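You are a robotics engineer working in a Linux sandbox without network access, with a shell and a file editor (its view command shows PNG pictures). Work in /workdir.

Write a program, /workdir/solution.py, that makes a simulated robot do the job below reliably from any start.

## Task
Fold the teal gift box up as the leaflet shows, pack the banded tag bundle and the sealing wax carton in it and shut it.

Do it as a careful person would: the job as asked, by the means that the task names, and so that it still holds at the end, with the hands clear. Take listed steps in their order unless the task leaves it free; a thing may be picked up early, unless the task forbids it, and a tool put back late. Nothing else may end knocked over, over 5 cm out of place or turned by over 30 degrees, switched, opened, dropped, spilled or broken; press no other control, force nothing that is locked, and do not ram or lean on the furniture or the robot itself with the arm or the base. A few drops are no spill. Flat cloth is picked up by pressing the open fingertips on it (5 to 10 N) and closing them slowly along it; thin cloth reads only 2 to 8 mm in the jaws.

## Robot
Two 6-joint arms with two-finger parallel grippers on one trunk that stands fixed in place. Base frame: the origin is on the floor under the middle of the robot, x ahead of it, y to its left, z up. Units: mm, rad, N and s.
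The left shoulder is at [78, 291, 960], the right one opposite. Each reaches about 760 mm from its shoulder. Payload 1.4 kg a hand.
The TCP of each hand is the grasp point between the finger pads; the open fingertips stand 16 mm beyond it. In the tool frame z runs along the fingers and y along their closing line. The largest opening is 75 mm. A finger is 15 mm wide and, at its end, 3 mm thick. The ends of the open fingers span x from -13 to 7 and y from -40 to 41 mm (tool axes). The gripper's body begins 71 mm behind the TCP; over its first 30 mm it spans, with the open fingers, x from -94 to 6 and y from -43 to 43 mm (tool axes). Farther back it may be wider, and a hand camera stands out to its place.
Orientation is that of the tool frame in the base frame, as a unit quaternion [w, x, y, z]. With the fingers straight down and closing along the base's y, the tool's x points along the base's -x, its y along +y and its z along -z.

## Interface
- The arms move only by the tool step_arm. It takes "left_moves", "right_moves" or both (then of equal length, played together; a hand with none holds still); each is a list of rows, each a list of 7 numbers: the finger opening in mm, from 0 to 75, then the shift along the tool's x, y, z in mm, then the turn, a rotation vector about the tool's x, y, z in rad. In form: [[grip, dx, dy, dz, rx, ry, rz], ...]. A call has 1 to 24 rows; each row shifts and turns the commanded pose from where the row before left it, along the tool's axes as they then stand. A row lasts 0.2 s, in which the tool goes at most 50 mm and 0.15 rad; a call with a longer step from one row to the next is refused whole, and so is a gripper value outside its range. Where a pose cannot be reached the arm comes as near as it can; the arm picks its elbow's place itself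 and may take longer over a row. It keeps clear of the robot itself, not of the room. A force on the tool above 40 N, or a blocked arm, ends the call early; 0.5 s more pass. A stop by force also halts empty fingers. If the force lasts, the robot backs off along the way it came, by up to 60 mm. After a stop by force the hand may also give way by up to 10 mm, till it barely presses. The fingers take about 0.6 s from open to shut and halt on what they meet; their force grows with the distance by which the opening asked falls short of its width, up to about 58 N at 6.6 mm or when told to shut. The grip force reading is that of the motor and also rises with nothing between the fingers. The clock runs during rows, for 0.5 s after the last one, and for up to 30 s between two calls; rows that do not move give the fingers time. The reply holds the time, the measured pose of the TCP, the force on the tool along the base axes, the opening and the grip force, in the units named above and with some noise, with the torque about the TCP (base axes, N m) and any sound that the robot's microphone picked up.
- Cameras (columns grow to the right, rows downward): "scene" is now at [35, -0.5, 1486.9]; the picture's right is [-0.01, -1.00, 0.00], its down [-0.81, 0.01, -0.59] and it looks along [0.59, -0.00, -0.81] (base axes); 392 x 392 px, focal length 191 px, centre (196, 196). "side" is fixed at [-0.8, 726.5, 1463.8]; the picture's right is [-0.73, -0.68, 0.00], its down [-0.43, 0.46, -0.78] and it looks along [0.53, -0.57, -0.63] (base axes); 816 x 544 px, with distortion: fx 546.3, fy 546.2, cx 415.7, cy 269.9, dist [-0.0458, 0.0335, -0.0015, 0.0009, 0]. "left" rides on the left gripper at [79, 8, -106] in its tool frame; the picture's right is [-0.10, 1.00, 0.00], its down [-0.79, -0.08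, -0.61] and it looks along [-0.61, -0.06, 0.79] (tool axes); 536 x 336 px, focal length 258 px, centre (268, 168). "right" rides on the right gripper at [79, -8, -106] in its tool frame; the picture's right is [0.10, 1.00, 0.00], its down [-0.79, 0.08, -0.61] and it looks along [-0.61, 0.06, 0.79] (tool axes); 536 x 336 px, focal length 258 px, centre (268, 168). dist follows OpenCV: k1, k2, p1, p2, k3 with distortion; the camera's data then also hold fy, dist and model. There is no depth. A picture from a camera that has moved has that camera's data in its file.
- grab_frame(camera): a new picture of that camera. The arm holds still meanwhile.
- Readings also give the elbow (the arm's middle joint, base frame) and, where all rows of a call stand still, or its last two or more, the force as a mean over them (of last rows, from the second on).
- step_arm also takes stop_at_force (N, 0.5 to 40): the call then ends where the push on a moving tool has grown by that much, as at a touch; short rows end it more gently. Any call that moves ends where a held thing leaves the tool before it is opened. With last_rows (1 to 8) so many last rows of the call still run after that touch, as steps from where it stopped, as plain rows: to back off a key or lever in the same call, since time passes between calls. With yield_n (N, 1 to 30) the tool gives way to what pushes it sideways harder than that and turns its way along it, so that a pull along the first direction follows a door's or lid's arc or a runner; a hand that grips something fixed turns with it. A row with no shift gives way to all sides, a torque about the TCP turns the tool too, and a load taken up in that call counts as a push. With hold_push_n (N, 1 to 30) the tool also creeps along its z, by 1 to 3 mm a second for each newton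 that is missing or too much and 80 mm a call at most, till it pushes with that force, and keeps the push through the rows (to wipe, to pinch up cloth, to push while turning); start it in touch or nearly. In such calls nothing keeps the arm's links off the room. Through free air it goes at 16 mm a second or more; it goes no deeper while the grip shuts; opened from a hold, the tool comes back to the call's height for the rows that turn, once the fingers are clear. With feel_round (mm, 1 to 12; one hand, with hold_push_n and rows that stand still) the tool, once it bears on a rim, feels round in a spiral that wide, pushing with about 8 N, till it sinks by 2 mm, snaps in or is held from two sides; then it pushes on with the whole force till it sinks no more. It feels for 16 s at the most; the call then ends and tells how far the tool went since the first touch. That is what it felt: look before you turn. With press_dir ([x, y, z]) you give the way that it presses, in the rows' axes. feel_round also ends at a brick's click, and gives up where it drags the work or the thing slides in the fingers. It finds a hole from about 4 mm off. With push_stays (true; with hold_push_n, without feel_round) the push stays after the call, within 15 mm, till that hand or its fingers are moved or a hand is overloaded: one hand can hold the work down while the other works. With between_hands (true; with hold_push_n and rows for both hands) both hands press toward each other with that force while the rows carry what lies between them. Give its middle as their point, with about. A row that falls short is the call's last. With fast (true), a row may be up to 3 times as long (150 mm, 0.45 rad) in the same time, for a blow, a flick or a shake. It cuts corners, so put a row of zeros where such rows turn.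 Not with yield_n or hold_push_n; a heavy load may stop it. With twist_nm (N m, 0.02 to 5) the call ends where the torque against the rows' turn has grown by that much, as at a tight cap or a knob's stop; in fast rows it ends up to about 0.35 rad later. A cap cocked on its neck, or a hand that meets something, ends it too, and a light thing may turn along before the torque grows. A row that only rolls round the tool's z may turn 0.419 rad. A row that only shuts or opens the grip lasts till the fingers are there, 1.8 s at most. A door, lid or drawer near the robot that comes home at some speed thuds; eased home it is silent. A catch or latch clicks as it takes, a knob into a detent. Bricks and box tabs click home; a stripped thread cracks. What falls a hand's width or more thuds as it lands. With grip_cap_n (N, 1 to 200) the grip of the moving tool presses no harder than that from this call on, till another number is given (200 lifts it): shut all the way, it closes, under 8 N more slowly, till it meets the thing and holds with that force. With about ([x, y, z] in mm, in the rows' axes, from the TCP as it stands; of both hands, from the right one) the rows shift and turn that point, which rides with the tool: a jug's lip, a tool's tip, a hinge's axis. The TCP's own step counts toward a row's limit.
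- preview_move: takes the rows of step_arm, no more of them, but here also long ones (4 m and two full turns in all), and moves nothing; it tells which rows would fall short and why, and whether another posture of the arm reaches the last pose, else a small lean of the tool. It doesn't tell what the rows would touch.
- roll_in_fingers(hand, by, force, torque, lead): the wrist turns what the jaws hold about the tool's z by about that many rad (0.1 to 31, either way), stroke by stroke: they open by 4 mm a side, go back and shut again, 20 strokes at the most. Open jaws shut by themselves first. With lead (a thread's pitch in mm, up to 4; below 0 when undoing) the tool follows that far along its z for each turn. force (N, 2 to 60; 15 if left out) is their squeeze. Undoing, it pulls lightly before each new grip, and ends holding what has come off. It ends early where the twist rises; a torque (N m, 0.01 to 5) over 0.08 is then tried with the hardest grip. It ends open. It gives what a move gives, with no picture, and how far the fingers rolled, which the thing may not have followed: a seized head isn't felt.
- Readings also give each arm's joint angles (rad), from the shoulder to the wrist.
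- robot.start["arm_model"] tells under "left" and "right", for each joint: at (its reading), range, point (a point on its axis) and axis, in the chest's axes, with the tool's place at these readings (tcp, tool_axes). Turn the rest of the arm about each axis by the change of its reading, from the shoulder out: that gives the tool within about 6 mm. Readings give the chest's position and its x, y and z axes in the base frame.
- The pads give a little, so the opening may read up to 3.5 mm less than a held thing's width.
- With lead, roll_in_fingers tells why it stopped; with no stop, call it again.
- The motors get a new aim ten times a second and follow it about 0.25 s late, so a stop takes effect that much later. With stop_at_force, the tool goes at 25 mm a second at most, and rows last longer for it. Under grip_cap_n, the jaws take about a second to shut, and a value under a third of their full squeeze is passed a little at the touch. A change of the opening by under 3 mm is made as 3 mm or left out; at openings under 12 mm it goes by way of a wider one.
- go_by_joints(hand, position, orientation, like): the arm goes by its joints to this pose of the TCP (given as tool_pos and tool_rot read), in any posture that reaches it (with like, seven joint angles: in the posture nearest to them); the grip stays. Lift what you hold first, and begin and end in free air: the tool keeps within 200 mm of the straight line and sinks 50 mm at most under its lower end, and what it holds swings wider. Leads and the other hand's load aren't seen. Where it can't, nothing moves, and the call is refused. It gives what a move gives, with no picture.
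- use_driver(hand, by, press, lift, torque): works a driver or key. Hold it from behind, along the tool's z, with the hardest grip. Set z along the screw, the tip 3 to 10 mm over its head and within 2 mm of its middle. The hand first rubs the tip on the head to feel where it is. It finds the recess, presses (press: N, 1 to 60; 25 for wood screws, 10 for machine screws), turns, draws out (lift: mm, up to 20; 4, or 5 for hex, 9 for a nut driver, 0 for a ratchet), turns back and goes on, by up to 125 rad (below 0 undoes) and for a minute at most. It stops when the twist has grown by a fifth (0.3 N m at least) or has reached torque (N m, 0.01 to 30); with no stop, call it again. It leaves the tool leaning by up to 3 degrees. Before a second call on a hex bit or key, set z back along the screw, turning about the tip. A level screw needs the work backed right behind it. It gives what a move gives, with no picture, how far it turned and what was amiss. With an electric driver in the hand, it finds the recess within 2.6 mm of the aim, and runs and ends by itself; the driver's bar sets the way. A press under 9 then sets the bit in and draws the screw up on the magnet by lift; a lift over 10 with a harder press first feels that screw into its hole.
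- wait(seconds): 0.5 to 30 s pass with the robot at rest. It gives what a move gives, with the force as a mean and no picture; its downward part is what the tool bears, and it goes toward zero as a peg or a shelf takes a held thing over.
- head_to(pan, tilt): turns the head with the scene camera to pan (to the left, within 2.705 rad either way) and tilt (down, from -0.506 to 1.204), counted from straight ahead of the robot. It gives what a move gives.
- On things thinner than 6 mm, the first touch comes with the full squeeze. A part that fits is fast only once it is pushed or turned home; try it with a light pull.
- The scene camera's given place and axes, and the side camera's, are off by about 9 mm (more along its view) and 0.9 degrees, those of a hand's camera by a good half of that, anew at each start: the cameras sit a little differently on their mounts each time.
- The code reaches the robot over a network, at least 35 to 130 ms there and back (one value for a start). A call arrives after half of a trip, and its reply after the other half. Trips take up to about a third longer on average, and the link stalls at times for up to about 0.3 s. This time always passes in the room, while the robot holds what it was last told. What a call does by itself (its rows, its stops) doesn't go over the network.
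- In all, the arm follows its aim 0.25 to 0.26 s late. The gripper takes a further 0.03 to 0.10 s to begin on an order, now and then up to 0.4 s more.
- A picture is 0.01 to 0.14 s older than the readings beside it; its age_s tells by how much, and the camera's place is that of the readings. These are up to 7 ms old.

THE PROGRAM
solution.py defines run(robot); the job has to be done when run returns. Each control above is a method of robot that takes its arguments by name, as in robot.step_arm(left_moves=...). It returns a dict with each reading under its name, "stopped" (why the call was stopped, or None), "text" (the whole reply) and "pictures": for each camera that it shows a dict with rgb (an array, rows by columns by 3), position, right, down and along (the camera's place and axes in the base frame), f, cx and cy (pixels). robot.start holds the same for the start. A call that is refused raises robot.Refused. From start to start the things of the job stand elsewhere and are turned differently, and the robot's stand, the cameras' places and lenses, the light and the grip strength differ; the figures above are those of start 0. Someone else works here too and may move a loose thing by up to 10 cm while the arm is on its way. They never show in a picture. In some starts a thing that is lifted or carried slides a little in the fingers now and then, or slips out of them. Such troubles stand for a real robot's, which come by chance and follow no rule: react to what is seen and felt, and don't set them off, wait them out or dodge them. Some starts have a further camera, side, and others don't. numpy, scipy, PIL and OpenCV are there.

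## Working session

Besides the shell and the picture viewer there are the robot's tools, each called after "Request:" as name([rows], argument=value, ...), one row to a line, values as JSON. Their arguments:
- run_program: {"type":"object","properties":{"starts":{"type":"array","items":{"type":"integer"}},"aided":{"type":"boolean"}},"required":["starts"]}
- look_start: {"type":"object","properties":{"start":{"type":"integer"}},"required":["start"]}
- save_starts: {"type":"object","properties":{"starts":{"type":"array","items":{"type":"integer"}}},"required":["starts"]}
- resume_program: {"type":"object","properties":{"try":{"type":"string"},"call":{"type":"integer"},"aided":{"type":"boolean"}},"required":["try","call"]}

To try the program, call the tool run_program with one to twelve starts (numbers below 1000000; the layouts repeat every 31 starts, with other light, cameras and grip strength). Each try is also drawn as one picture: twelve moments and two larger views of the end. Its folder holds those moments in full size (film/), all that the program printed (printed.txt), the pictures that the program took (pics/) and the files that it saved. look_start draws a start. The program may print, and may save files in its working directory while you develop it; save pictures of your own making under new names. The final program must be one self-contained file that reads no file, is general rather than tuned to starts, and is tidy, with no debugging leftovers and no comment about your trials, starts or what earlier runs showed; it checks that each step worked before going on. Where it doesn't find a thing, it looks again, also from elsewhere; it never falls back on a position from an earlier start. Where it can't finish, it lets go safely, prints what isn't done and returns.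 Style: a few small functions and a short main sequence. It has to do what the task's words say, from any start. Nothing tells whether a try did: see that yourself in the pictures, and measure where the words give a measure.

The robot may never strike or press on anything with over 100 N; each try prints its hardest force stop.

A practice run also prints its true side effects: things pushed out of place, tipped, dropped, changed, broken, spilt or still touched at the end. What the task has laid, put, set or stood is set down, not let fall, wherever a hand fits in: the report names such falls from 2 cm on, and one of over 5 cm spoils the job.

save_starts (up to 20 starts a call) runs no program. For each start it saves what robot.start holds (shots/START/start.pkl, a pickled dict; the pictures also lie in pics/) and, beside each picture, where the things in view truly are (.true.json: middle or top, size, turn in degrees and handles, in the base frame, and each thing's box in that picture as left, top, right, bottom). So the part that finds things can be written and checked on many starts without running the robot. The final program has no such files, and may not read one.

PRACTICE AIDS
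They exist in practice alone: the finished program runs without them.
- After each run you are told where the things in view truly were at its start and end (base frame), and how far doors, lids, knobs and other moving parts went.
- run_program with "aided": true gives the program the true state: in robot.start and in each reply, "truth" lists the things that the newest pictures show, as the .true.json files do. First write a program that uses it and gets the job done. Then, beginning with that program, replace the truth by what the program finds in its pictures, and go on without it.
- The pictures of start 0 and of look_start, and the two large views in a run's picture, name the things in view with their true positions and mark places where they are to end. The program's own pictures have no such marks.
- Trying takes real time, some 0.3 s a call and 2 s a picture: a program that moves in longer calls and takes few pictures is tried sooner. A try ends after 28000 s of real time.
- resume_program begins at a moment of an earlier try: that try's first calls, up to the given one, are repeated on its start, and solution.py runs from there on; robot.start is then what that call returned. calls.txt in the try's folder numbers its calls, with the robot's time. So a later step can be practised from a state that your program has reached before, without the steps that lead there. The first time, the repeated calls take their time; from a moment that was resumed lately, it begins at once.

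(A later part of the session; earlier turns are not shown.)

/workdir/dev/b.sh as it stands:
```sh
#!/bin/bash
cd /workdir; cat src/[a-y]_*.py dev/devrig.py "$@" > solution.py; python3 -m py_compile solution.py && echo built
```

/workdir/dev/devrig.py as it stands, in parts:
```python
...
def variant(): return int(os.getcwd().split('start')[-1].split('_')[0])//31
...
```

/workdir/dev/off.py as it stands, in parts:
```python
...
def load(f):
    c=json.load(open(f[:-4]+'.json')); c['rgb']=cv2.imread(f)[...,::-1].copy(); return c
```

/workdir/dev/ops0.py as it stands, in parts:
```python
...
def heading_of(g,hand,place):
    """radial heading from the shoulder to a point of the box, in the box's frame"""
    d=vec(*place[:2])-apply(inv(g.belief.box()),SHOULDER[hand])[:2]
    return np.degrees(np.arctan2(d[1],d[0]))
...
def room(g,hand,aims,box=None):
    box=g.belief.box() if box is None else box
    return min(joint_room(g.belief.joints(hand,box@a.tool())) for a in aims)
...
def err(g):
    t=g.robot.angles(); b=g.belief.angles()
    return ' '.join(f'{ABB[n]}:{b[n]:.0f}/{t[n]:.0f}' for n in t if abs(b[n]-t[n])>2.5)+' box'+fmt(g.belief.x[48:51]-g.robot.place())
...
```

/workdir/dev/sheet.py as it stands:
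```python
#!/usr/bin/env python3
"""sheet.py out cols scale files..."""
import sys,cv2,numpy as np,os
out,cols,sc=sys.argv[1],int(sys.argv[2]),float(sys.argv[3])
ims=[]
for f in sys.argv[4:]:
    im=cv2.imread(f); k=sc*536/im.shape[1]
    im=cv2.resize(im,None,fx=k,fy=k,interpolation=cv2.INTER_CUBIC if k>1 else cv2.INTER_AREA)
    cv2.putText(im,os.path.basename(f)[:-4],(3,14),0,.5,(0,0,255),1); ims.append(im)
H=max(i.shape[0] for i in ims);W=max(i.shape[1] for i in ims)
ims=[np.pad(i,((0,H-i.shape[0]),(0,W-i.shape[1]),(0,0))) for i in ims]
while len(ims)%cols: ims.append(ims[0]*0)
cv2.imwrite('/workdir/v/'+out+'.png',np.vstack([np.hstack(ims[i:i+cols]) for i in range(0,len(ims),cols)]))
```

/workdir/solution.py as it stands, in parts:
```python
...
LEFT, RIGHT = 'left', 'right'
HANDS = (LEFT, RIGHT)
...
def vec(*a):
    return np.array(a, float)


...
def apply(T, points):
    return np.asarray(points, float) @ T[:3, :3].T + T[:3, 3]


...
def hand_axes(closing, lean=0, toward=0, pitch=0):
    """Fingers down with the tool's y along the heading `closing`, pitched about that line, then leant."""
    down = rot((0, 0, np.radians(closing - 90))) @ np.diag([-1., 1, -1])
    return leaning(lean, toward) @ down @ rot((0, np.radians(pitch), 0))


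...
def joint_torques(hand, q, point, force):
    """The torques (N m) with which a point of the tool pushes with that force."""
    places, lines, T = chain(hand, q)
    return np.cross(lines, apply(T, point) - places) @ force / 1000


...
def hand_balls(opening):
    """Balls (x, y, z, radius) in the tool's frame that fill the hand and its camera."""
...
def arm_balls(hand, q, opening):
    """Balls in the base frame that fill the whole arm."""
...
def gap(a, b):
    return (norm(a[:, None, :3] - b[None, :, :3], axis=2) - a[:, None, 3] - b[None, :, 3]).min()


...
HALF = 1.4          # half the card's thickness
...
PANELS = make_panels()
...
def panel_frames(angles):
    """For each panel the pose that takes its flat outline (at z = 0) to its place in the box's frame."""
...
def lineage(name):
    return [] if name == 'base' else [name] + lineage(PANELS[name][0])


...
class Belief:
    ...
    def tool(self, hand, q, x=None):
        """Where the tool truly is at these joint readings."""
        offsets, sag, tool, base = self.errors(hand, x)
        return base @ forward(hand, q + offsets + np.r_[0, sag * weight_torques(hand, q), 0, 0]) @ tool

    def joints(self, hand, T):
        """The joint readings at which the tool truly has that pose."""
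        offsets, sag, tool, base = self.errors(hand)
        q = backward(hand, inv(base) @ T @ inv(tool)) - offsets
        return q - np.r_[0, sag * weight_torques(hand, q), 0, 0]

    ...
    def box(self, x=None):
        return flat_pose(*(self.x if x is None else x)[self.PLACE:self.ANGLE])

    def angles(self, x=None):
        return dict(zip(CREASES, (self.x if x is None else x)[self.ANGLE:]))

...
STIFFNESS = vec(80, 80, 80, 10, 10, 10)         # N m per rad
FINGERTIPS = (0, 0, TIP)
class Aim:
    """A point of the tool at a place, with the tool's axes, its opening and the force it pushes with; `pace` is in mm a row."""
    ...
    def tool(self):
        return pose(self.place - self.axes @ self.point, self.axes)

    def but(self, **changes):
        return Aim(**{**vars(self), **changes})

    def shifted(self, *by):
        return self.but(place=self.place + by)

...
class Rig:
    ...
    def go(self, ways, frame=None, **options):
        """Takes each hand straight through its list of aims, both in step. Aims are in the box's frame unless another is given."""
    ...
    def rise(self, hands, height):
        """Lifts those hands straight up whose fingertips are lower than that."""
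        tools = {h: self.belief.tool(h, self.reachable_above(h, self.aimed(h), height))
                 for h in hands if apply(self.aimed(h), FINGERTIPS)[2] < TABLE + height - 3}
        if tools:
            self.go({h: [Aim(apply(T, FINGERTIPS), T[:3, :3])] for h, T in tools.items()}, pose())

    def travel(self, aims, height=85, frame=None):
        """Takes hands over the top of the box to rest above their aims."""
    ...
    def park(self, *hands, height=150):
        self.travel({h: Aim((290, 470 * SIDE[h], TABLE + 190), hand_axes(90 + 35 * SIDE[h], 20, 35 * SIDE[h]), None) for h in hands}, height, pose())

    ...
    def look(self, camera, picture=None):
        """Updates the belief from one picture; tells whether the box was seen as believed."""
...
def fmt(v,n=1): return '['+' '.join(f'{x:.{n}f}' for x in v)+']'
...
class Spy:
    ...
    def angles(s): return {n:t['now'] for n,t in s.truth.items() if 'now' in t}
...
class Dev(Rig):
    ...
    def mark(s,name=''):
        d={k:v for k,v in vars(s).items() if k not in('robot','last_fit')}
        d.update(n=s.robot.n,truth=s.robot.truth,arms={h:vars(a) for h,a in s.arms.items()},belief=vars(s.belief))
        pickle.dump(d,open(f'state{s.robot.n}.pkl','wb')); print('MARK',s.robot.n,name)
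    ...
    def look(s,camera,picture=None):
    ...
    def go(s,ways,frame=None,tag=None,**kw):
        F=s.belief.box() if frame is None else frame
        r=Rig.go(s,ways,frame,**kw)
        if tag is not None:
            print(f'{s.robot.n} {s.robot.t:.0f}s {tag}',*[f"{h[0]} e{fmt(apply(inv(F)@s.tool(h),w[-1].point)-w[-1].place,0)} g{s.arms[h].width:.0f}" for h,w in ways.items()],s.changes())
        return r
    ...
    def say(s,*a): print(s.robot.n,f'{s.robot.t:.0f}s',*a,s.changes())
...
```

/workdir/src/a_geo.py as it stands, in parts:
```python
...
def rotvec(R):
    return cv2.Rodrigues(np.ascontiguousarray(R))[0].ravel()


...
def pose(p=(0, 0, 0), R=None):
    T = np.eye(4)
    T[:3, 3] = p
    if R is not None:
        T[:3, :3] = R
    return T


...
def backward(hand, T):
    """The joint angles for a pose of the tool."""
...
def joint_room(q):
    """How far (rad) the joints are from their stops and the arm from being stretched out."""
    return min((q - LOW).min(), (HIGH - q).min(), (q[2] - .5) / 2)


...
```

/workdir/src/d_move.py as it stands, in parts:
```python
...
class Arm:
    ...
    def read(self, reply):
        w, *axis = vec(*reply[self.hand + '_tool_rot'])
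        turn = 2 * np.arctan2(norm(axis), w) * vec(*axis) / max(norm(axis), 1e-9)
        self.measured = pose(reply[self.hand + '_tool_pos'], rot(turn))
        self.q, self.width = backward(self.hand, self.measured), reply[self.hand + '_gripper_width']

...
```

View /workdir/v/a.png

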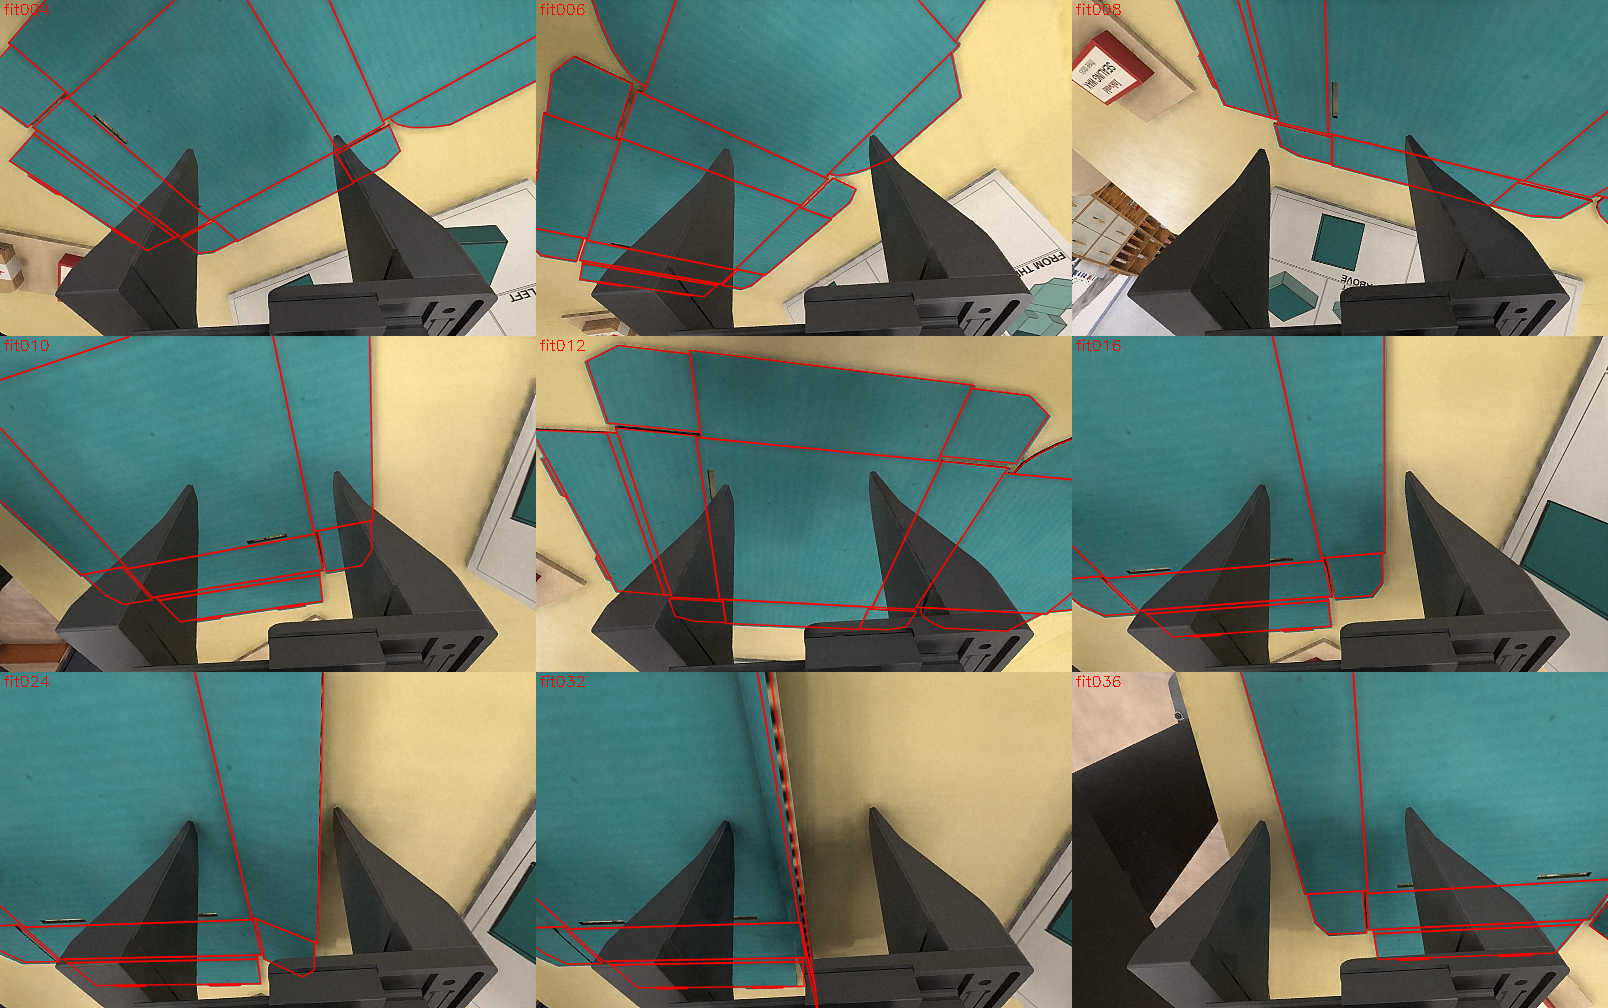

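```bash
cd /workdir; R=runs/017_start30; python3 - <<'E'
import pickle,numpy as np
for n,name,r in pickle.load(open('/workdir/runs/017_start30/log.pkl','rb')):
    if n in(22,30,42): print(n,{k:v for k,v in r.items() if 'right' not in k and k not in('truth',) and 'chest' not in k})
E
sed -n 20,23p $R/calls.txt | cut -c1-900; grep -h "blocked" runs/0*/printed.txt | cut -c1-200 | sort | uniq -c
```

```text
22 {'stopped': 'stopped in row 7 (left hand): the arm was blocked (hand on something outside); the commanded pose is now the measured one', 'time': 32.3, 'left_tool_pos': [469.4, 187.0, 781.8], 'left_tool_rot': [0.269, 0.554, 0.743, 0.263], 'left_wrist_force': [-0.3, -0.4, 1.2], 'left_wrist_torque': [0.04, -0.05, -0.01], 'left_gripper_width': 9.9, 'left_gripper_force': 0.0, 'left_joint angles': [0.51, 0.602, 0.0, 2.217, -0.337, 2.0, -0.923], 'left_elbow': [208.0, 217.0, 1178.2], "left joints allow a turn about the tool's z of": [1.047, -3.142], 'head pan, tilt': [0.213, 1.121], 'stops so far': 1, 'stopped in row 7 (left hand)': 'the arm was blocked (hand on something outside); the commanded pose is now the measured one'}
30 {'stopped': 'stopped in row 15 (left hand): the arm was blocked; the commanded pose is now the measured one', 'time': 51.1, 'left_tool_pos': [455.0, 185.9, 778.5], 'left_tool_rot': [0.262, 0.561, 0.741, 0.259], 'left_wrist_force': [-0.4, 2.0, 4.0], 'left_mean force': [5.19, -1.16, 19.19], 'left_wrist_torque': [-0.13, 0.02, -0.05], 'left_gripper_width': 2.1, 'left_gripper_force': 53.5, 'left_joint angles': [0.532, 0.586, 0.0, 2.26, -0.344, 2.007, -0.911], 'left_elbow': [203.0, 216.0, 1180.0], "left joints allow a turn about the tool's z of": [1.047, -3.142], 'head pan, tilt': [0.213, 1.121], 'stops so far': 2, 'stopped in row 15 (left hand)': 'the arm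 was blocked; the commanded pose is now the measured one'}
42 {'stopped': 'stopped in row 7 (left hand): the force on the tool passed its limit at 42 N (the readings are from after the stop); the commanded pose is now the measured one', 'time': 66.7, 'left_tool_pos': [270.1, 161.6, 781.3], 'left_tool_rot': [-0.233, 0.556, 0.738, -0.302], 'left_wrist_force': [0.9, 0.6, 0.0], 'left_wrist_torque': [0.05, 0.14, 0.01], 'left_gripper_width': 44.1, 'left_gripper_force': 0.0, 'left_joint angles': [0.421, 0.888, 0.0, 1.656, 1.251, 1.107, -1.031], 'left_elbow': [264.9, 208.1, 1126.9], "left joints allow a turn about the tool's z of": [0.873, -3.142], 'head pan, tilt': [0.213, 1.121], 'stops so far': '3, the hardest at 42 N', 'stopped in row 7 (left hand)': 'the force on the tool passed its limit at 42 N (the readings are from after the stop); the commanded pose is now the measured one'}
20 22.8 s step_arm
21 28.4 s step_arm
22 32.3 s step_arm
23 36.3 s step_arm
      1    !22 stopped in: the arm was blocked (hand on something outside); the commanded pose is now the measured one
      1    !22 stopped: stopped in row 7 (left hand): the arm was blocked (hand on something outside); the commanded pose is now the m
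      1    !30 stopped in: the arm was blocked; the commanded pose is now the measured one
      1    !30 stopped: stopped in row 15 (left hand): the arm was blocked; the commanded pose is now the measured one
      1    STOP stopped in row 7 (left hand): the arm was blocked (hand on something outside); the commanded pose is now the measured one
```

View /workdir/runs/017_start30/film.png

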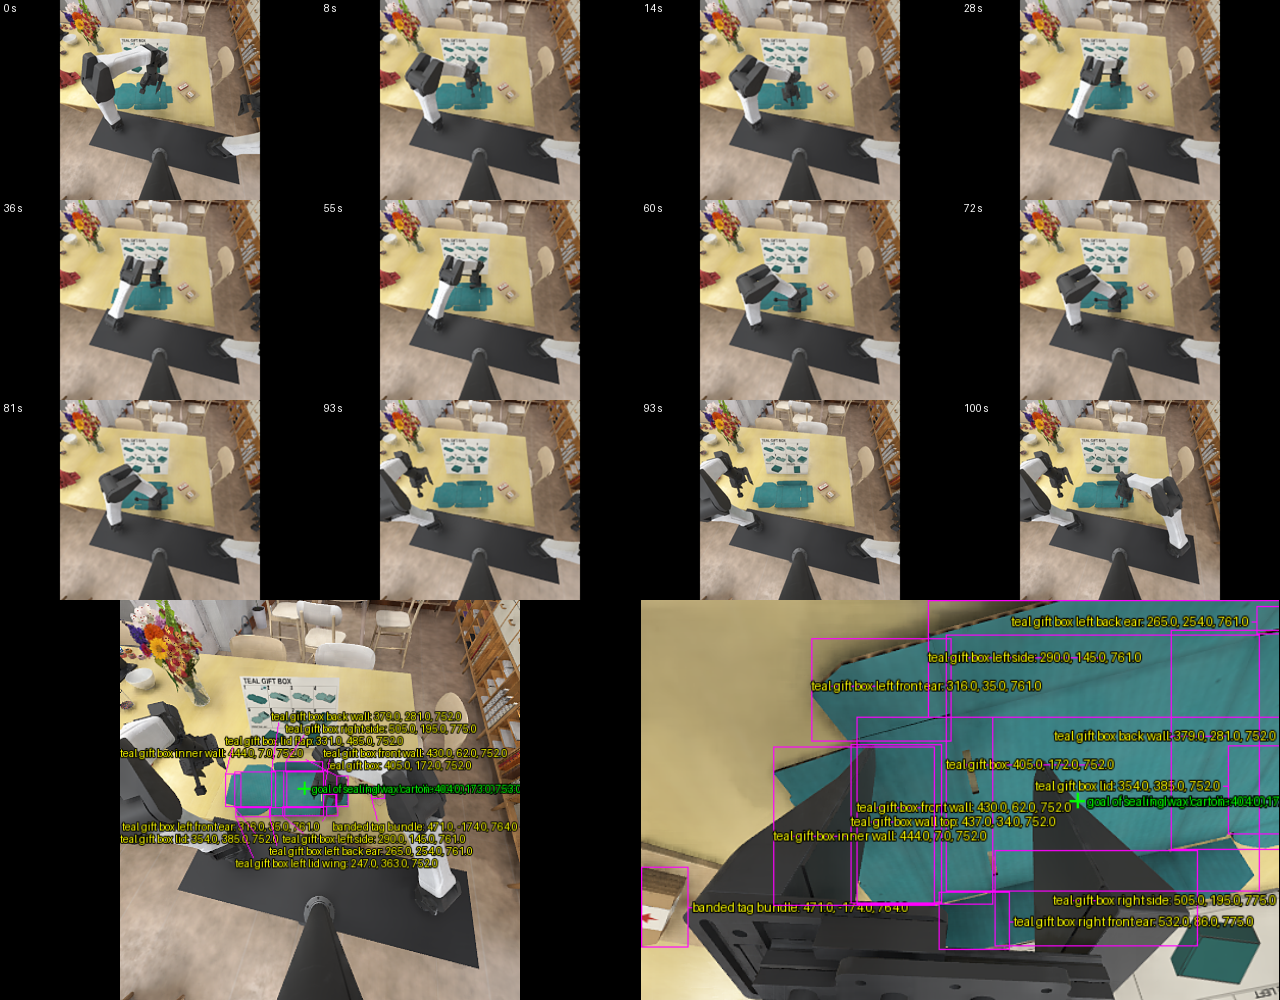

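```bash
cd /workdir
cat > dev/ops1.py <<'E'

def panel_gaps(balls,frame,name):
    local=apply(inv(frame),balls[:,:3]); a=np.array(PANELS[name][3],float); d=np.roll(a,-1,0)-a; n=np.c_[d[:,1],-d[:,0]]/norm(d,axis=1)[:,None]
    outside=np.maximum((local[:,:2]@n.T-(a*n).sum(1)).max(1),0)
    return np.hypot(outside,np.maximum(abs(local[:,2])-HALF,0))-balls[:,3]
BALLS={}
def balls_of(aim,opening=None):
    o=aim.opening if opening is None else opening
    if o not in BALLS: BALLS[o]=hand_balls(o)
    b=BALLS[o].copy(); b[:,:3]=apply(aim.tool(),b[:,:3]); return b
def clearance(aim,angles,skip=()):
    b=balls_of(aim); F=panel_frames(angles)
    return min(panel_gaps(b,F[n],n).min() for n in PANELS if n not in skip and 'tab' not in n)
def touching(name,angles,spot,axes,opening=0,floor=4,point=FINGERTIPS):
    """the aim at which the hand just touches the panel's outer face near spot"""
    F=panel_frames(angles)[name]; out=-F[:3,2]; back=vec(out[0],out[1],max(out[2],0)); back/=norm(back)
    p=apply(F,(*spot,0)); p[2]=max(p[2],floor); aim=Aim(p+back*60,axes,opening,point)
    b=balls_of(aim); d=60.
    for _ in range(25):
        m=panel_gaps(b,F,name).min()
        if m<.2 or d<-15: break
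        d-=m; b[:,:3]-=back*m
    return aim.but(place=p+back*d),out,back
STIFF={'far':5.7,'near':5.7}
def push_way(name,angles,spot,axes,stops,lever,k):
    way=[]; rest=angles[name]
    for i,a in enumerate(stops):
        aim,out,back=touching(name,{**angles,name:a},spot,axes)
        if i==0: way.append(aim.but(place=aim.place+back*12))
        way.append(aim.but(push=-out*k*max(0,min(a-rest,.47*a))/lever,pace=12))
    return way
def orientations(g,hand,place,rolls=(-90,-60,-30,0,30,60,90),leans=(0,15,30,45),sides=(0,)):
    h=heading_of(g,hand,place)
    return [((r,l,s),hand_axes(h+90+r,l,h+s)) for r in rolls for l in leans for s in (sides if l else (0,))]
def arm_of(g,hand,aim):
    q=g.belief.joints(hand,g.belief.box()@aim.tool())
    return arm_balls(hand,q+joint_torques(hand,q,aim.point,g.belief.box()[:3,:3]@aim.push)/STIFFNESS,aim.opening)
def plan_push(g,hand,name,spot,stops,lever,k,holds):
    ang=g.belief.angles(); other=HANDS[hand==LEFT]; P=[]; H=[]
    carried=[n for n in PANELS if name in lineage(n)]
    mid=apply(panel_frames({**ang,name:stops[len(stops)//2]})[name],(*spot,0)); few=[stops[0],stops[len(stops)//2],stops[-1]]
    for key,axes in orientations(g,hand,mid,sides=(-50,0,50)):
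        if room(g,hand,[Aim(mid,axes)])<.05: continue
        w=push_way(name,ang,spot,axes,few,lever,k); r=room(g,hand,w)
        if r<.05: continue
        c=min(clearance(a,{**ang,name:s},carried) for a,s in zip(w[1:],few))
        stand=np.mean([norm(a.place-apply(panel_frames({**ang,name:s})[name],(*spot,0))) for a,s in zip(w[1:],few)])
        P.append((min(r,.2)*30+min(c,8)-stand*.7-key[1]*.03,key,axes,w,r,c,stand))
    for place in holds:
        for key,axes in orientations(g,other,place,rolls=(-60,0,60),leans=(0,10,20,30,40,50)):
            a=Aim((*place,4),axes,0,push=(0,0,-18)); r=room(g,other,[a,a.shifted(0,0,70)])
            if r<.05: continue
            c=min(clearance(a,{**ang,name:s},('base','front','back')) for s in few)
            H.append((min(r,.15)*30+min(c,10)-key[1]*.08-norm(place)*.03,key,a,r,c))
    P=sorted(P,key=lambda x:-x[0])[:8]; H=sorted(H,key=lambda x:-x[0])[:10]; best=None
    PB=[np.vstack([arm_of(g,hand,a)[::3] for a in (p[3][0].shifted(0,0,60),*p[3][1:])]) for p in P]
    for h in H:
        hb=arm_of(g,other,h[2])[::3]
        for p,pb in zip(P,PB):
            G=gap(hb,pb); s=p[0]+h[0]+min(G-60,0)*.5
            if best is None or s>best[0]: best=(s,p,h,G)
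    s,p,h,G=best
    print(f'plan {name} {hand} {p[1]} r{p[4]:.2f} c{p[5]:.0f} st{p[6]:.0f} | hold {fmt(h[2].place,0)} {h[1]} r{h[3]:.2f} c{h[4]:.0f} | gap {G:.0f}')
    return p[2],h[2]
def hold(g,hand,aim,height=85):
    g.travel({hand:aim},height); g.go({hand:[aim.but(push=(0,0,0)).shifted(0,0,3),aim]})
E
cat > dev/x2.py <<'E'
STATE='/workdir/runs/017_start30/state61.pkl'
Dev.AID=True
def do_push(g,hand,name,spot,stops,lever,k,holds,stage=False):
    other=HANDS[hand==LEFT]; b=g.belief
    stops=[b.angles()[name]]+[s for s in stops if s>b.angles()[name]+5]
    axes,h=plan_push(g,hand,name,spot,stops,lever,k,holds)
    g.park(hand); hold(g,other,h)
    w=push_way(name,b.angles(),spot,axes,stops,lever,k)
    g.travel({hand:w[0].but(opening=0)}); g.look(hand)
    w=push_way(name,b.angles(),spot,axes,stops,lever,k)
    g.go({hand:w[:2]})
    if stage:
        for a,s in zip(w[2:],stops[1:]):
            g.go({hand:[a]},tag=f'{s} ff{fmt(a.push)}'); print('    F',fmt(b.box()[:3,:3].T@g.robot.log[-1][2][hand+'_wrist_force']))
    else: g.go({hand:w[2:]},tag=name)
    g.go({hand:[w[-1]]*6},tag='held')
    g.go({hand:[a.but(push=(0,0,0),pace=25) for a in w[:0:-2]]+[w[0]]},tag='back')
    g.rise([hand],85); g.look(hand); g.say(err(g))
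def main(g):
    g.park(RIGHT); g.look('scene')
    HOLDS=[(u,v) for u in(-35,0,35) for v in(-35,0,35)]
    do_push(g,LEFT,'near',(-130,15),(35,50,65,80,95,110,125,140),38,5.7,HOLDS,True); g.mark()
    E=(15,30,45,60,75,90,105,120,135)
    do_push(g,LEFT,'near back ear',(-118,122),E,38,1.5,HOLDS); g.mark()
    do_push(g,LEFT,'far back ear',(118,122),E,38,1.5,HOLDS); g.mark()
    do_push(g,RIGHT,'near front ear',(-118,-122),E,38,1.5,HOLDS); g.mark()
    do_push(g,RIGHT,'far front ear',(118,-122),E,38,1.5,HOLDS); g.mark()
E
dev/b.sh dev/ops0.py dev/ops1.py dev/x2.py; time python3 dev/fake.py 30 | grep -v "^    F\| ff"
```

```text
built
plan near left (-60, 15, 0) r0.40 c23 st10 | hold [0 -35 4] (-60, 30, 0) r0.41 c26 | gap 44
   GAP 43
   GAP 45
   GAP 35
   GAP 28
   GAP 24
   GAP 23
   GAP 24
   GAP 30
   GAP 30
77 21s held l e[22 -2 0] g0 
78 23s back l e[-1 2 1] g0 
79 24s  box[-18.5 7.4 0.6] 
MARK 79 
plan near back ear left (90, 30, -50) r0.21 c27 st13 | hold [0 0 4] (-60, 30, 0) r0.32 c44 | gap 106
87 38s near back ear l e[-10 -0 -4] g0 
88 40s held l e[-10 -0 -4] g0 
89 42s back l e[1 1 0] g0 
90 43s  box[-18.5 7.4 0.6] 
MARK 90 
plan far back ear left (60, 15, -50) r0.53 c20 st10 | hold [0 0 4] (-60, 30, 0) r0.32 c54 | gap 88
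98 56s far back ear l e[13 -7 4] g0 
99 58s held l e[13 -7 4] g0 
100 60s back l e[-2 -1 0] g0 
101 61s  box[-18.5 7.4 0.6] 
MARK 101 
plan near front ear right (90, 45, 50) r0.47 c25 st12 | hold [0 0 4] (0, 0, 0) r0.58 c47 | gap 72
108 77s near front ear r e[-7 5 -5] g0 
109 79s held r e[-7 5 -5] g0 
110 81s back r e[2 1 3] g0 
111 82s  box[-18.5 7.4 0.6] 
MARK 111 
plan far front ear right (-30, 45, 0) r0.30 c25 st14 | hold [0 0 4] (60, 10, 0) r0.75 c56 | gap 59
119 98s far front ear r e[4 8 5] g0 
120 99s held r e[4 8 5] g0 
121 101s back r e[-1 -4 -4] g0 
122 102s  box[-18.5 7.4 0.6] 
MARK 122 
real 7
real	0m7.536s
user	0m7.492s
sys	0m0.100s
```

```bash
cd /workdir; python3 - <<'E'
s=open('dev/ops1.py').read()
s=s.replace("arm_of(g,hand,a)[::3]","arm_of(g,hand,a)").replace("arm_of(g,other,h[2])[::3]","arm_of(g,other,h[2])")
s=s.replace("    return arm_balls(hand,q+joint_torques(hand,q,aim.point,g.belief.box()[:3,:3]@aim.push)/STIFFNESS,aim.opening)",
"    b=arm_balls(hand,q+joint_torques(hand,q,aim.point,g.belief.box()[:3,:3]@aim.push)/STIFFNESS,aim.opening)\n    return b[b[:,3]>8]")
s=s.replace("[:8]; H=sorted(H,key=lambda x:-x[0])[:10]","[:12]; H=sorted(H,key=lambda x:-x[0])[:40]")
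open('dev/ops1.py','w').write(s)
E
sed -i 's/HOLDS=\[(u,v) for u in(-35,0,35) for v in(-35,0,35)\]/HOLDS=[(u,v) for u in(-45,0,45) for v in(-40,0,40)]/' dev/x2.py
dev/b.sh dev/ops0.py dev/ops1.py dev/x2.py; time python3 dev/fake.py 30 | grep  "plan\|GAP\|UNR"
```

```text
built
plan near left (-60, 45, 50) r0.55 c20 st8 | hold [45 -40 4] (0, 30, 0) r0.16 c18 | gap 64
plan near back ear left (90, 30, -50) r0.21 c27 st13 | hold [0 0 4] (-60, 30, 0) r0.32 c44 | gap 134
plan far back ear left (60, 15, -50) r0.53 c20 st10 | hold [0 0 4] (-60, 30, 0) r0.32 c54 | gap 78
plan near front ear right (90, 45, 50) r0.47 c25 st12 | hold [0 0 4] (0, 0, 0) r0.58 c47 | gap 74
plan far front ear right (-30, 45, 0) r0.30 c25 st14 | hold [0 0 4] (60, 20, 0) r0.76 c60 | gap 77
real	0m9.759s
user	0m9.491s
sys	0m0.464s
```

Request:
resume_program(try="017_start30", call=61, aided=true)

```text
start 30: the program ran to its end; ended at 209 s after 71 calls; force stops 1, the hardest at 42 N; side effects: gift box is still touched; picture: runs/018_start30/film.png
truly, at the start (base frame, mm): teal gift box middle [395.0, 179.0, 751.0], turned 14.0 degrees; banded tag bundle middle [471.0, -174.0, 764.0], turned -37.0 degrees; teal gift box inside top [395.0, 180.0, 753.0], turned 14.0 degrees; sealing wax carton middle [536.0, -98.0, 764.0], turned -44.0 degrees; teal gift box left side middle [279.0, 149.0, 751.0], turned to 0.0 degrees (shut 90.0, open 0.0); teal gift box left front ear middle [307.0, 40.0, 751.0], turned to -0.0 degrees (shut 90.0, open 0.0); teal gift box left back ear middle [252.0, 258.0, 751.0], turned to 0.0 degrees (shut 90.0, open 0.0); teal gift box front wall middle [422.0, 70.0, 751.0], turned to -0.0 degrees (shut 90.0, open 0.0); teal gift box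 wall top middle [430.0, 42.0, 751.0], turned to -0.0 degrees (shut 90.0, open 0.0); teal gift box back wall middle [368.0, 287.0, 751.0], turned to -0.0 degrees (shut 90.0, open 0.0); teal gift box inner wall middle [436.0, 14.0, 751.0], turned to -0.0 degrees (shut 90.0, open 0.0); teal gift box right side middle [511.0, 208.0, 751.0], turned to 0.0 degrees (shut 90.0, open 0.0); teal gift box right front ear middle [538.0, 99.0, 751.0], turned to -0.0 degrees (shut 90.0, open 0.0); teal gift box left lid wing middle [235.0, 368.0, 751.0], turned to 0.0 degrees (shut 90.0, open 0.0); teal gift box right back ear middle [484.0, 316.0, 751.0], turned to 0.0 degrees (shut 90.0, open 0.0); teal gift box lid middle [342.0, 391.0, 751.0], turned to 0.0 degrees (shut 90.0, open 0.0)
truly, at the end (base frame, mm): teal gift box middle [392.0, 163.0, 751.0], turned 15.0 degrees; banded tag bundle middle [471.0, -174.0, 764.0], turned -37.0 degrees; teal gift box inside top [392.0, 164.0, 753.0], turned 15.0 degrees; sealing wax carton middle [536.0, -98.0, 764.0], turned -44.0 degrees; teal gift box right front ear middle [496.0, 93.0, 787.0], turned to 67.5 degrees (shut 90.0, open 0.0); teal gift box left side middle [278.0, 132.0, 761.0], turned to 21.6 degrees (shut 90.0, open 0.0); teal gift box back wall middle [364.0, 271.0, 751.0], turned to 0.0 degrees (shut 90.0, open 0.0); teal gift box right side middle [495.0, 190.0, 774.0], turned to 61.3 degrees (shut 90.0, open 0.0); teal gift box front wall middle [421.0, 54.0, 752.0], turned to 0.3 degrees (shut 90.0, open 0.0); teal gift box right back ear middle [449.0, 267.0, 787.0], turned to 83.3 degrees (shut 90.0, open 0.0); teal gift box wall top middle [429.0, 26.0, 752.0], turned to -0.0 degrees (shut 90.0, open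 0.0); teal gift box left back ear middle [250.0, 240.0, 761.0], turned to 0.9 degrees (shut 90.0, open 0.0); teal gift box left front ear middle [308.0, 24.0, 761.0], turned to 0.1 degrees (shut 90.0, open 0.0); teal gift box inner wall middle [436.0, -1.0, 752.0], turned to -0.0 degrees (shut 90.0, open 0.0); teal gift box lid middle [336.0, 374.0, 751.0], turned to -0.0 degrees (shut 90.0, open 0.0); small order board middle [503.0, -136.0, 753.0], turned -40.0 degrees
truly, parts that move: teal gift box left side turns from 90 (shut) to 0 (open) degrees: 0 at the start, 0 to 47.7 on the way, 21.6 at the end; teal gift box left front ear turns from 90 (shut) to 0 (open) degrees: -0 at the start, -0 to 0.1 on the way, 0.1 at the end; teal gift box left back ear turns from 90 (shut) to 0 (open) degrees: 0 at the start, 0 to 1 on the way, 0.9 at the end; teal gift box front wall turns from 90 (shut) to 0 (open) degrees: -0 at the start, -0 to 0.3 on the way, 0.3 at the end; teal gift box wall top turns from 90 (shut) to 0 (open) degrees: -0 at the start, -0 to -0 on the way, -0 at the end; teal gift box back wall turns from 90 (shut) to 0 (open) degrees: -0 at the start, -0 to 0.1 on the way, 0 at the end; teal gift box inner wall turns from 90 (shut) to 0 (open) degrees: -0 at the start, -0 to -0 on the way, -0 at the end; teal gift box right side turns from 90 (shut) to 0 (open) degrees: 0 at the start, 0 to 130.6 on the way, 61.3 at the end
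, -50) r0.30 c8 st12 | hold [0 0 4] (-60, 30, 0) r0.31 c41 | gap 138
   !83 left hand : row 2 (row 2: the arm would meet the other arm; short by 33.0 mm and 0.0 rad)
   !84 left hand : row 1 (row 1: the arm would meet the other arm; short by 46.0 mm and 0.297 rad)
   !88 left hand : row 1 (row 1: the arm would meet the other arm; short by 22.0 mm and 0.157 rad)
  89 look l 18/73 BAD d[0.0 0.0 0.0]
   UNREACHABLE left -2.33 [1.55 -3.86 3.22 3.12 2.48 -1.96]
   !90 left hand : row 4 (row 4: the arm would meet the robot's body; short by 6.0 mm and 0.122 rad)
   UNREACHABLE left -2.35 [-0.63 -3.89 3.17 3.16 0.55 2.36]
   !91 left hand : row 1 (row 1: the arm would meet the robot's body; short by 4.0 mm and 0.122 rad)
91 138s near back ear l e[-11 -41 76] g0 box[401 168 13]
   UNREACHABLE left -2.77 [-0.14 -4.31 3.19 3.29 0.82 2.58]
   !92 left hand : row 1 (row 1: the arm would meet the robot's body; short by 2.0 mm and 0.122 rad)
92 139s held l e[-11 -41 76] g0 
   UNREACHABLE left -2.77 [-0.14 -4.31 3.19 3.29 0.82 2.58]
   !93 left hand : row 1 (row 1: the arm would meet the robot's body; short by 2.0 mm and 0.122 rad)
93 140s back l e[37 -107 103] g0 
  94 look l 39/93  d[-0.1 -0.2 -0.4]
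94 140s  box[0.0 -0.1 -0.2] 
MARK 94 
plan far back ear left (60, 15, -50) r0.51 c20 st10 | hold [0 0 4] (-60, 30, 0) r0.33 c55 | gap 76
   !99 stopped: stopped in row 7 (right hand): the arm was blocked (hand on something outside); the commanded pose is now the 
   !99 stopped in: the arm was blocked (hand on something outside); the commanded pose is now the measured one
  101 look l 68/70  d[1.2 -2.8 0.2]
103 157s far back ear l e[7 -5 4] g0 far=58 fbe=152 box[393 162 15]
104 158s held l e[7 -5 4] g0 
105 160s back l e[-4 -3 2] g0 fbe=83
  107 look l 79/87  d[-0.3 -1.0 -0.0]
107 161s  box[0.1 0.3 0.1] 
MARK 107 
plan near front ear right (90, 45, 50) r0.47 c25 st12 | hold [0 0 4] (0, 0, 0) r0.58 c54 | gap 78
  113 look r 126/139  d[9.3 0.0 2.8]
115 181s near front ear r e[-19 -5 -14] g0 
116 182s held r e[-19 -5 -14] g0 
117 184s back r e[-10 -10 -6] g0 
  119 look r 125/130  d[0.7 -0.8 -0.2]
119 186s  box[-0.3 0.0 -0.1] 
MARK 119 
plan far front ear right (-30, 45, 0) r0.29 c26 st15 | hold [0 0 4] (60, 20, 0) r0.76 c32 | gap 68
  126 look r 44/44  d[-1.0 2.1 -1.0]
128 204s far front ear r e[-2 -5 -7] g0 far=61 ffe=125
129 206s held r e[-2 -5 -7] g0 
130 208s back r e[-6 -8 -7] g0 ffe=68
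  132 look r 30/37  d[-0.7 -0.6 -0.7]
132 209s  box[0.3 0.2 0.0] 
MARK 132 
real 516
```

```bash
cd /workdir; head -48 runs/018_start30/printed.txt | cut -c1-170; python3 dev/sheet.py a 3 1 runs/018_start30/fit0{6,7,8}*.png runs/018_start30/fit1{01,07,26,32}.png
```

```text
  64 look s 323/323  d[-0.3 0.1 0.1]
plan near left (-60, 45, 50) r0.58 c21 st8 | hold [45 -40 4] (0, 30, 0) r0.13 c16 | gap 60
   !68 left hand : row 8 (row 8: the arm would meet the other arm; short by 38.0 mm and 0.244 rad)
  69 look l 60/96  d[1.0 -1.9 0.1]
   !70 left hand : row 4 (row 4: the arm would meet the robot's body; short by 17.0 mm and 0.07 rad)
   !71 left hand : row 1 (row 1: the arm would meet the robot's body; short by 9.0 mm and 0.105 rad)
71 116s 35 ff[1.2 0.0 1.6] l e[-0 11 19] g0 
    F [-0.2 1.6 0.6]
   !72 left hand : row 1 (row 1: the arm would meet the robot's body; short by 11.0 mm and 0.105 rad)
72 117s 50 ff[2.7 0.0 2.3] l e[-10 11 12] g0 
    F [0.7 1.6 1.1]
73 118s 65 ff[4.2 0.0 1.9] l e[10 -3 14] g0 
    F [-0.4 0.3 1.7]
74 119s 80 ff[5.6 0.0 1.0] l e[12 -3 15] g0 
    F [-1.4 -4.1 -4.7]
75 119s 95 ff[6.7 0.0 -0.6] l e[13 -4 13] g0 
    F [-1.4 -2.5 -2.5]
76 120s 110 ff[7.3 0.0 -2.7] l e[11 -2 7] g0 
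    F [-0.5 3.2 2.1]
77 121s 125 ff[7.2 0.0 -5.1] l e[6 -3 1] g0 
    F [-1.2 1.4 2.7]
78 122s 140 ff[6.3 0.0 -7.6] l e[-0 -2 -7] g0 
    F [-2.9 1.4 3.4]
79 124s held l e[-0 -2 -8] g0 
   !80 left hand : row 5 (row 5: the arm would meet the robot's body; short by 12.0 mm and 0.0 rad)
80 125s back l e[40 -7 22] g0 
  82 look l 13/45 BAD d[0.0 0.0 0.0]
82 126s  box[-0.0 0.0 -0.0] 
MARK 82 
plan near back ear left (90, 45, -50) r0.30 c8 st12 | hold [0 0 4] (-60, 30, 0) r0.31 c41 | gap 138
   !83 left hand : row 2 (row 2: the arm would meet the other arm; short by 33.0 mm and 0.0 rad)
   !84 left hand : row 1 (row 1: the arm would meet the other arm; short by 46.0 mm and 0.297 rad)
   !88 left hand : row 1 (row 1: the arm would meet the other arm; short by 22.0 mm and 0.157 rad)
  89 look l 18/73 BAD d[0.0 0.0 0.0]
   UNREACHABLE left -2.33 [1.55 -3.86 3.22 3.12 2.48 -1.96]
   !90 left hand : row 4 (row 4: the arm would meet the robot's body; short by 6.0 mm and 0.122 rad)
   UNREACHABLE left -2.35 [-0.63 -3.89 3.17 3.16 0.55 2.36]
   !91 left hand : row 1 (row 1: the arm would meet the robot's body; short by 4.0 mm and 0.122 rad)
91 138s near back ear l e[-11 -41 76] g0 box[401 168 13]
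   UNREACHABLE left -2.77 [-0.14 -4.31 3.19 3.29 0.82 2.58]
   !92 left hand : row 1 (row 1: the arm would meet the robot's body; short by 2.0 mm and 0.122 rad)
92 139s held l e[-11 -41 76] g0 
   UNREACHABLE left -2.77 [-0.14 -4.31 3.19 3.29 0.82 2.58]
   !93 left hand : row 1 (row 1: the arm would meet the robot's body; short by 2.0 mm and 0.122 rad)
93 140s back l e[37 -107 103] g0 
  94 look l 39/93  d[-0.1 -0.2 -0.4]
94 140s  box[0.0 -0.1 -0.2] 
MARK 94 [ WARN:0@0.034] global loadsave.cpp:275 findDecoder imread_('runs/018_start30/fit07*.png'): can't open/read file: check file path/integrity
Traceback (most recent call last):
  File "/workdir/dev/sheet.py", line 7, in <module>
    im=cv2.imread(f); k=sc*536/im.shape[1]
                               ^^^^^^^^
AttributeError: 'NoneType' object has no attribute 'shape'
```

View /workdir/v/a.png

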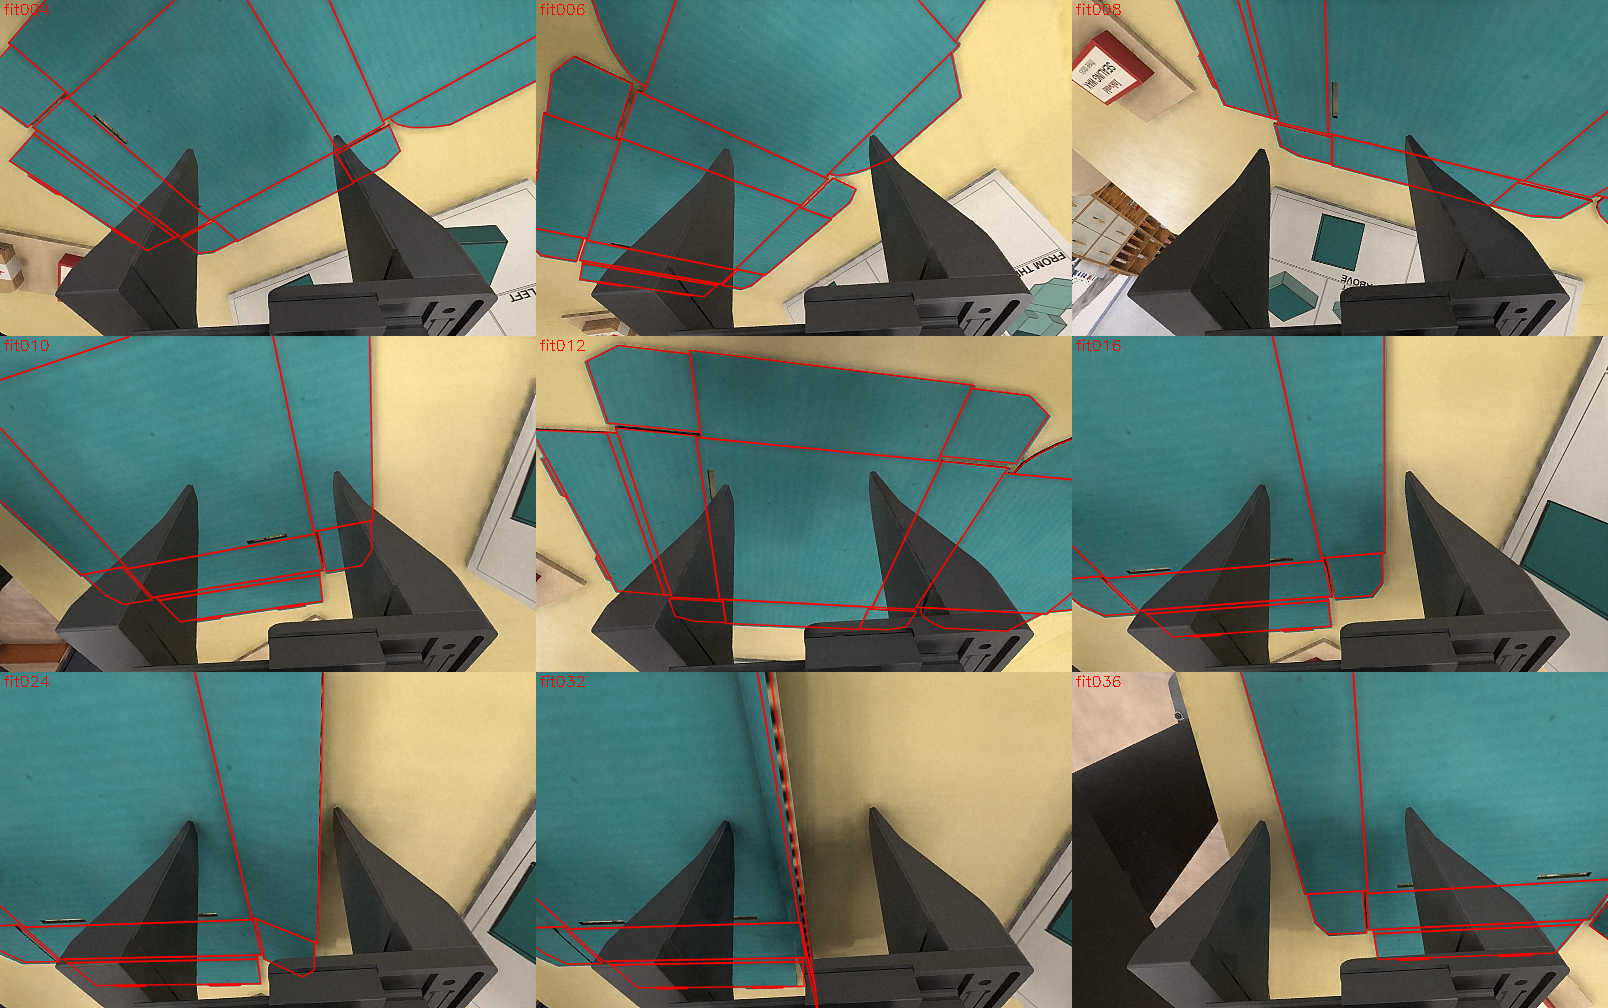

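```bash
cd /workdir
cat > dev/x3.py <<'E'
def main(g):
    rng=np.random.default_rng(variant()); out=[]
    g.park(RIGHT); g.travel({LEFT:Aim((430,250,900),hand_axes(90,15,0),40)},150,pose())
    T0=g.arms[LEFT].command; n=0
    while n<330:
        axes=hand_axes(rng.uniform(-40,220),rng.uniform(0,55),rng.uniform(-180,180) if rng.random()<.4 else rng.uniform(-90,60))
        a=Aim((rng.uniform(380,430),rng.uniform(-50,480),rng.uniform(700,850)),axes); d=vec(-1,rng.uniform(-.3,.3),0)*11
        A=a.tool(); q=backward(LEFT,A)
        if joint_room(q)<.05: continue
        D=inv(T0)@A
        rows=[[40.,*map(float,D[:3,3]),*map(float,rotvec(D[:3,:3]))]]+[[40.,*map(float,A[:3,:3].T@d),0.,0.,0.]]*23
        try: r=g.robot.r.preview_move(left_moves=rows)
        except Exception as e: print(e); continue
        out.append((A,d,r['text'])); n+=1
    pickle.dump(out,open('prev.pkl','wb')); print(out[0][2][:600]); print(out[1][2][:600])
E
dev/b.sh dev/ops0.py dev/x3.py
```

```text
built
```

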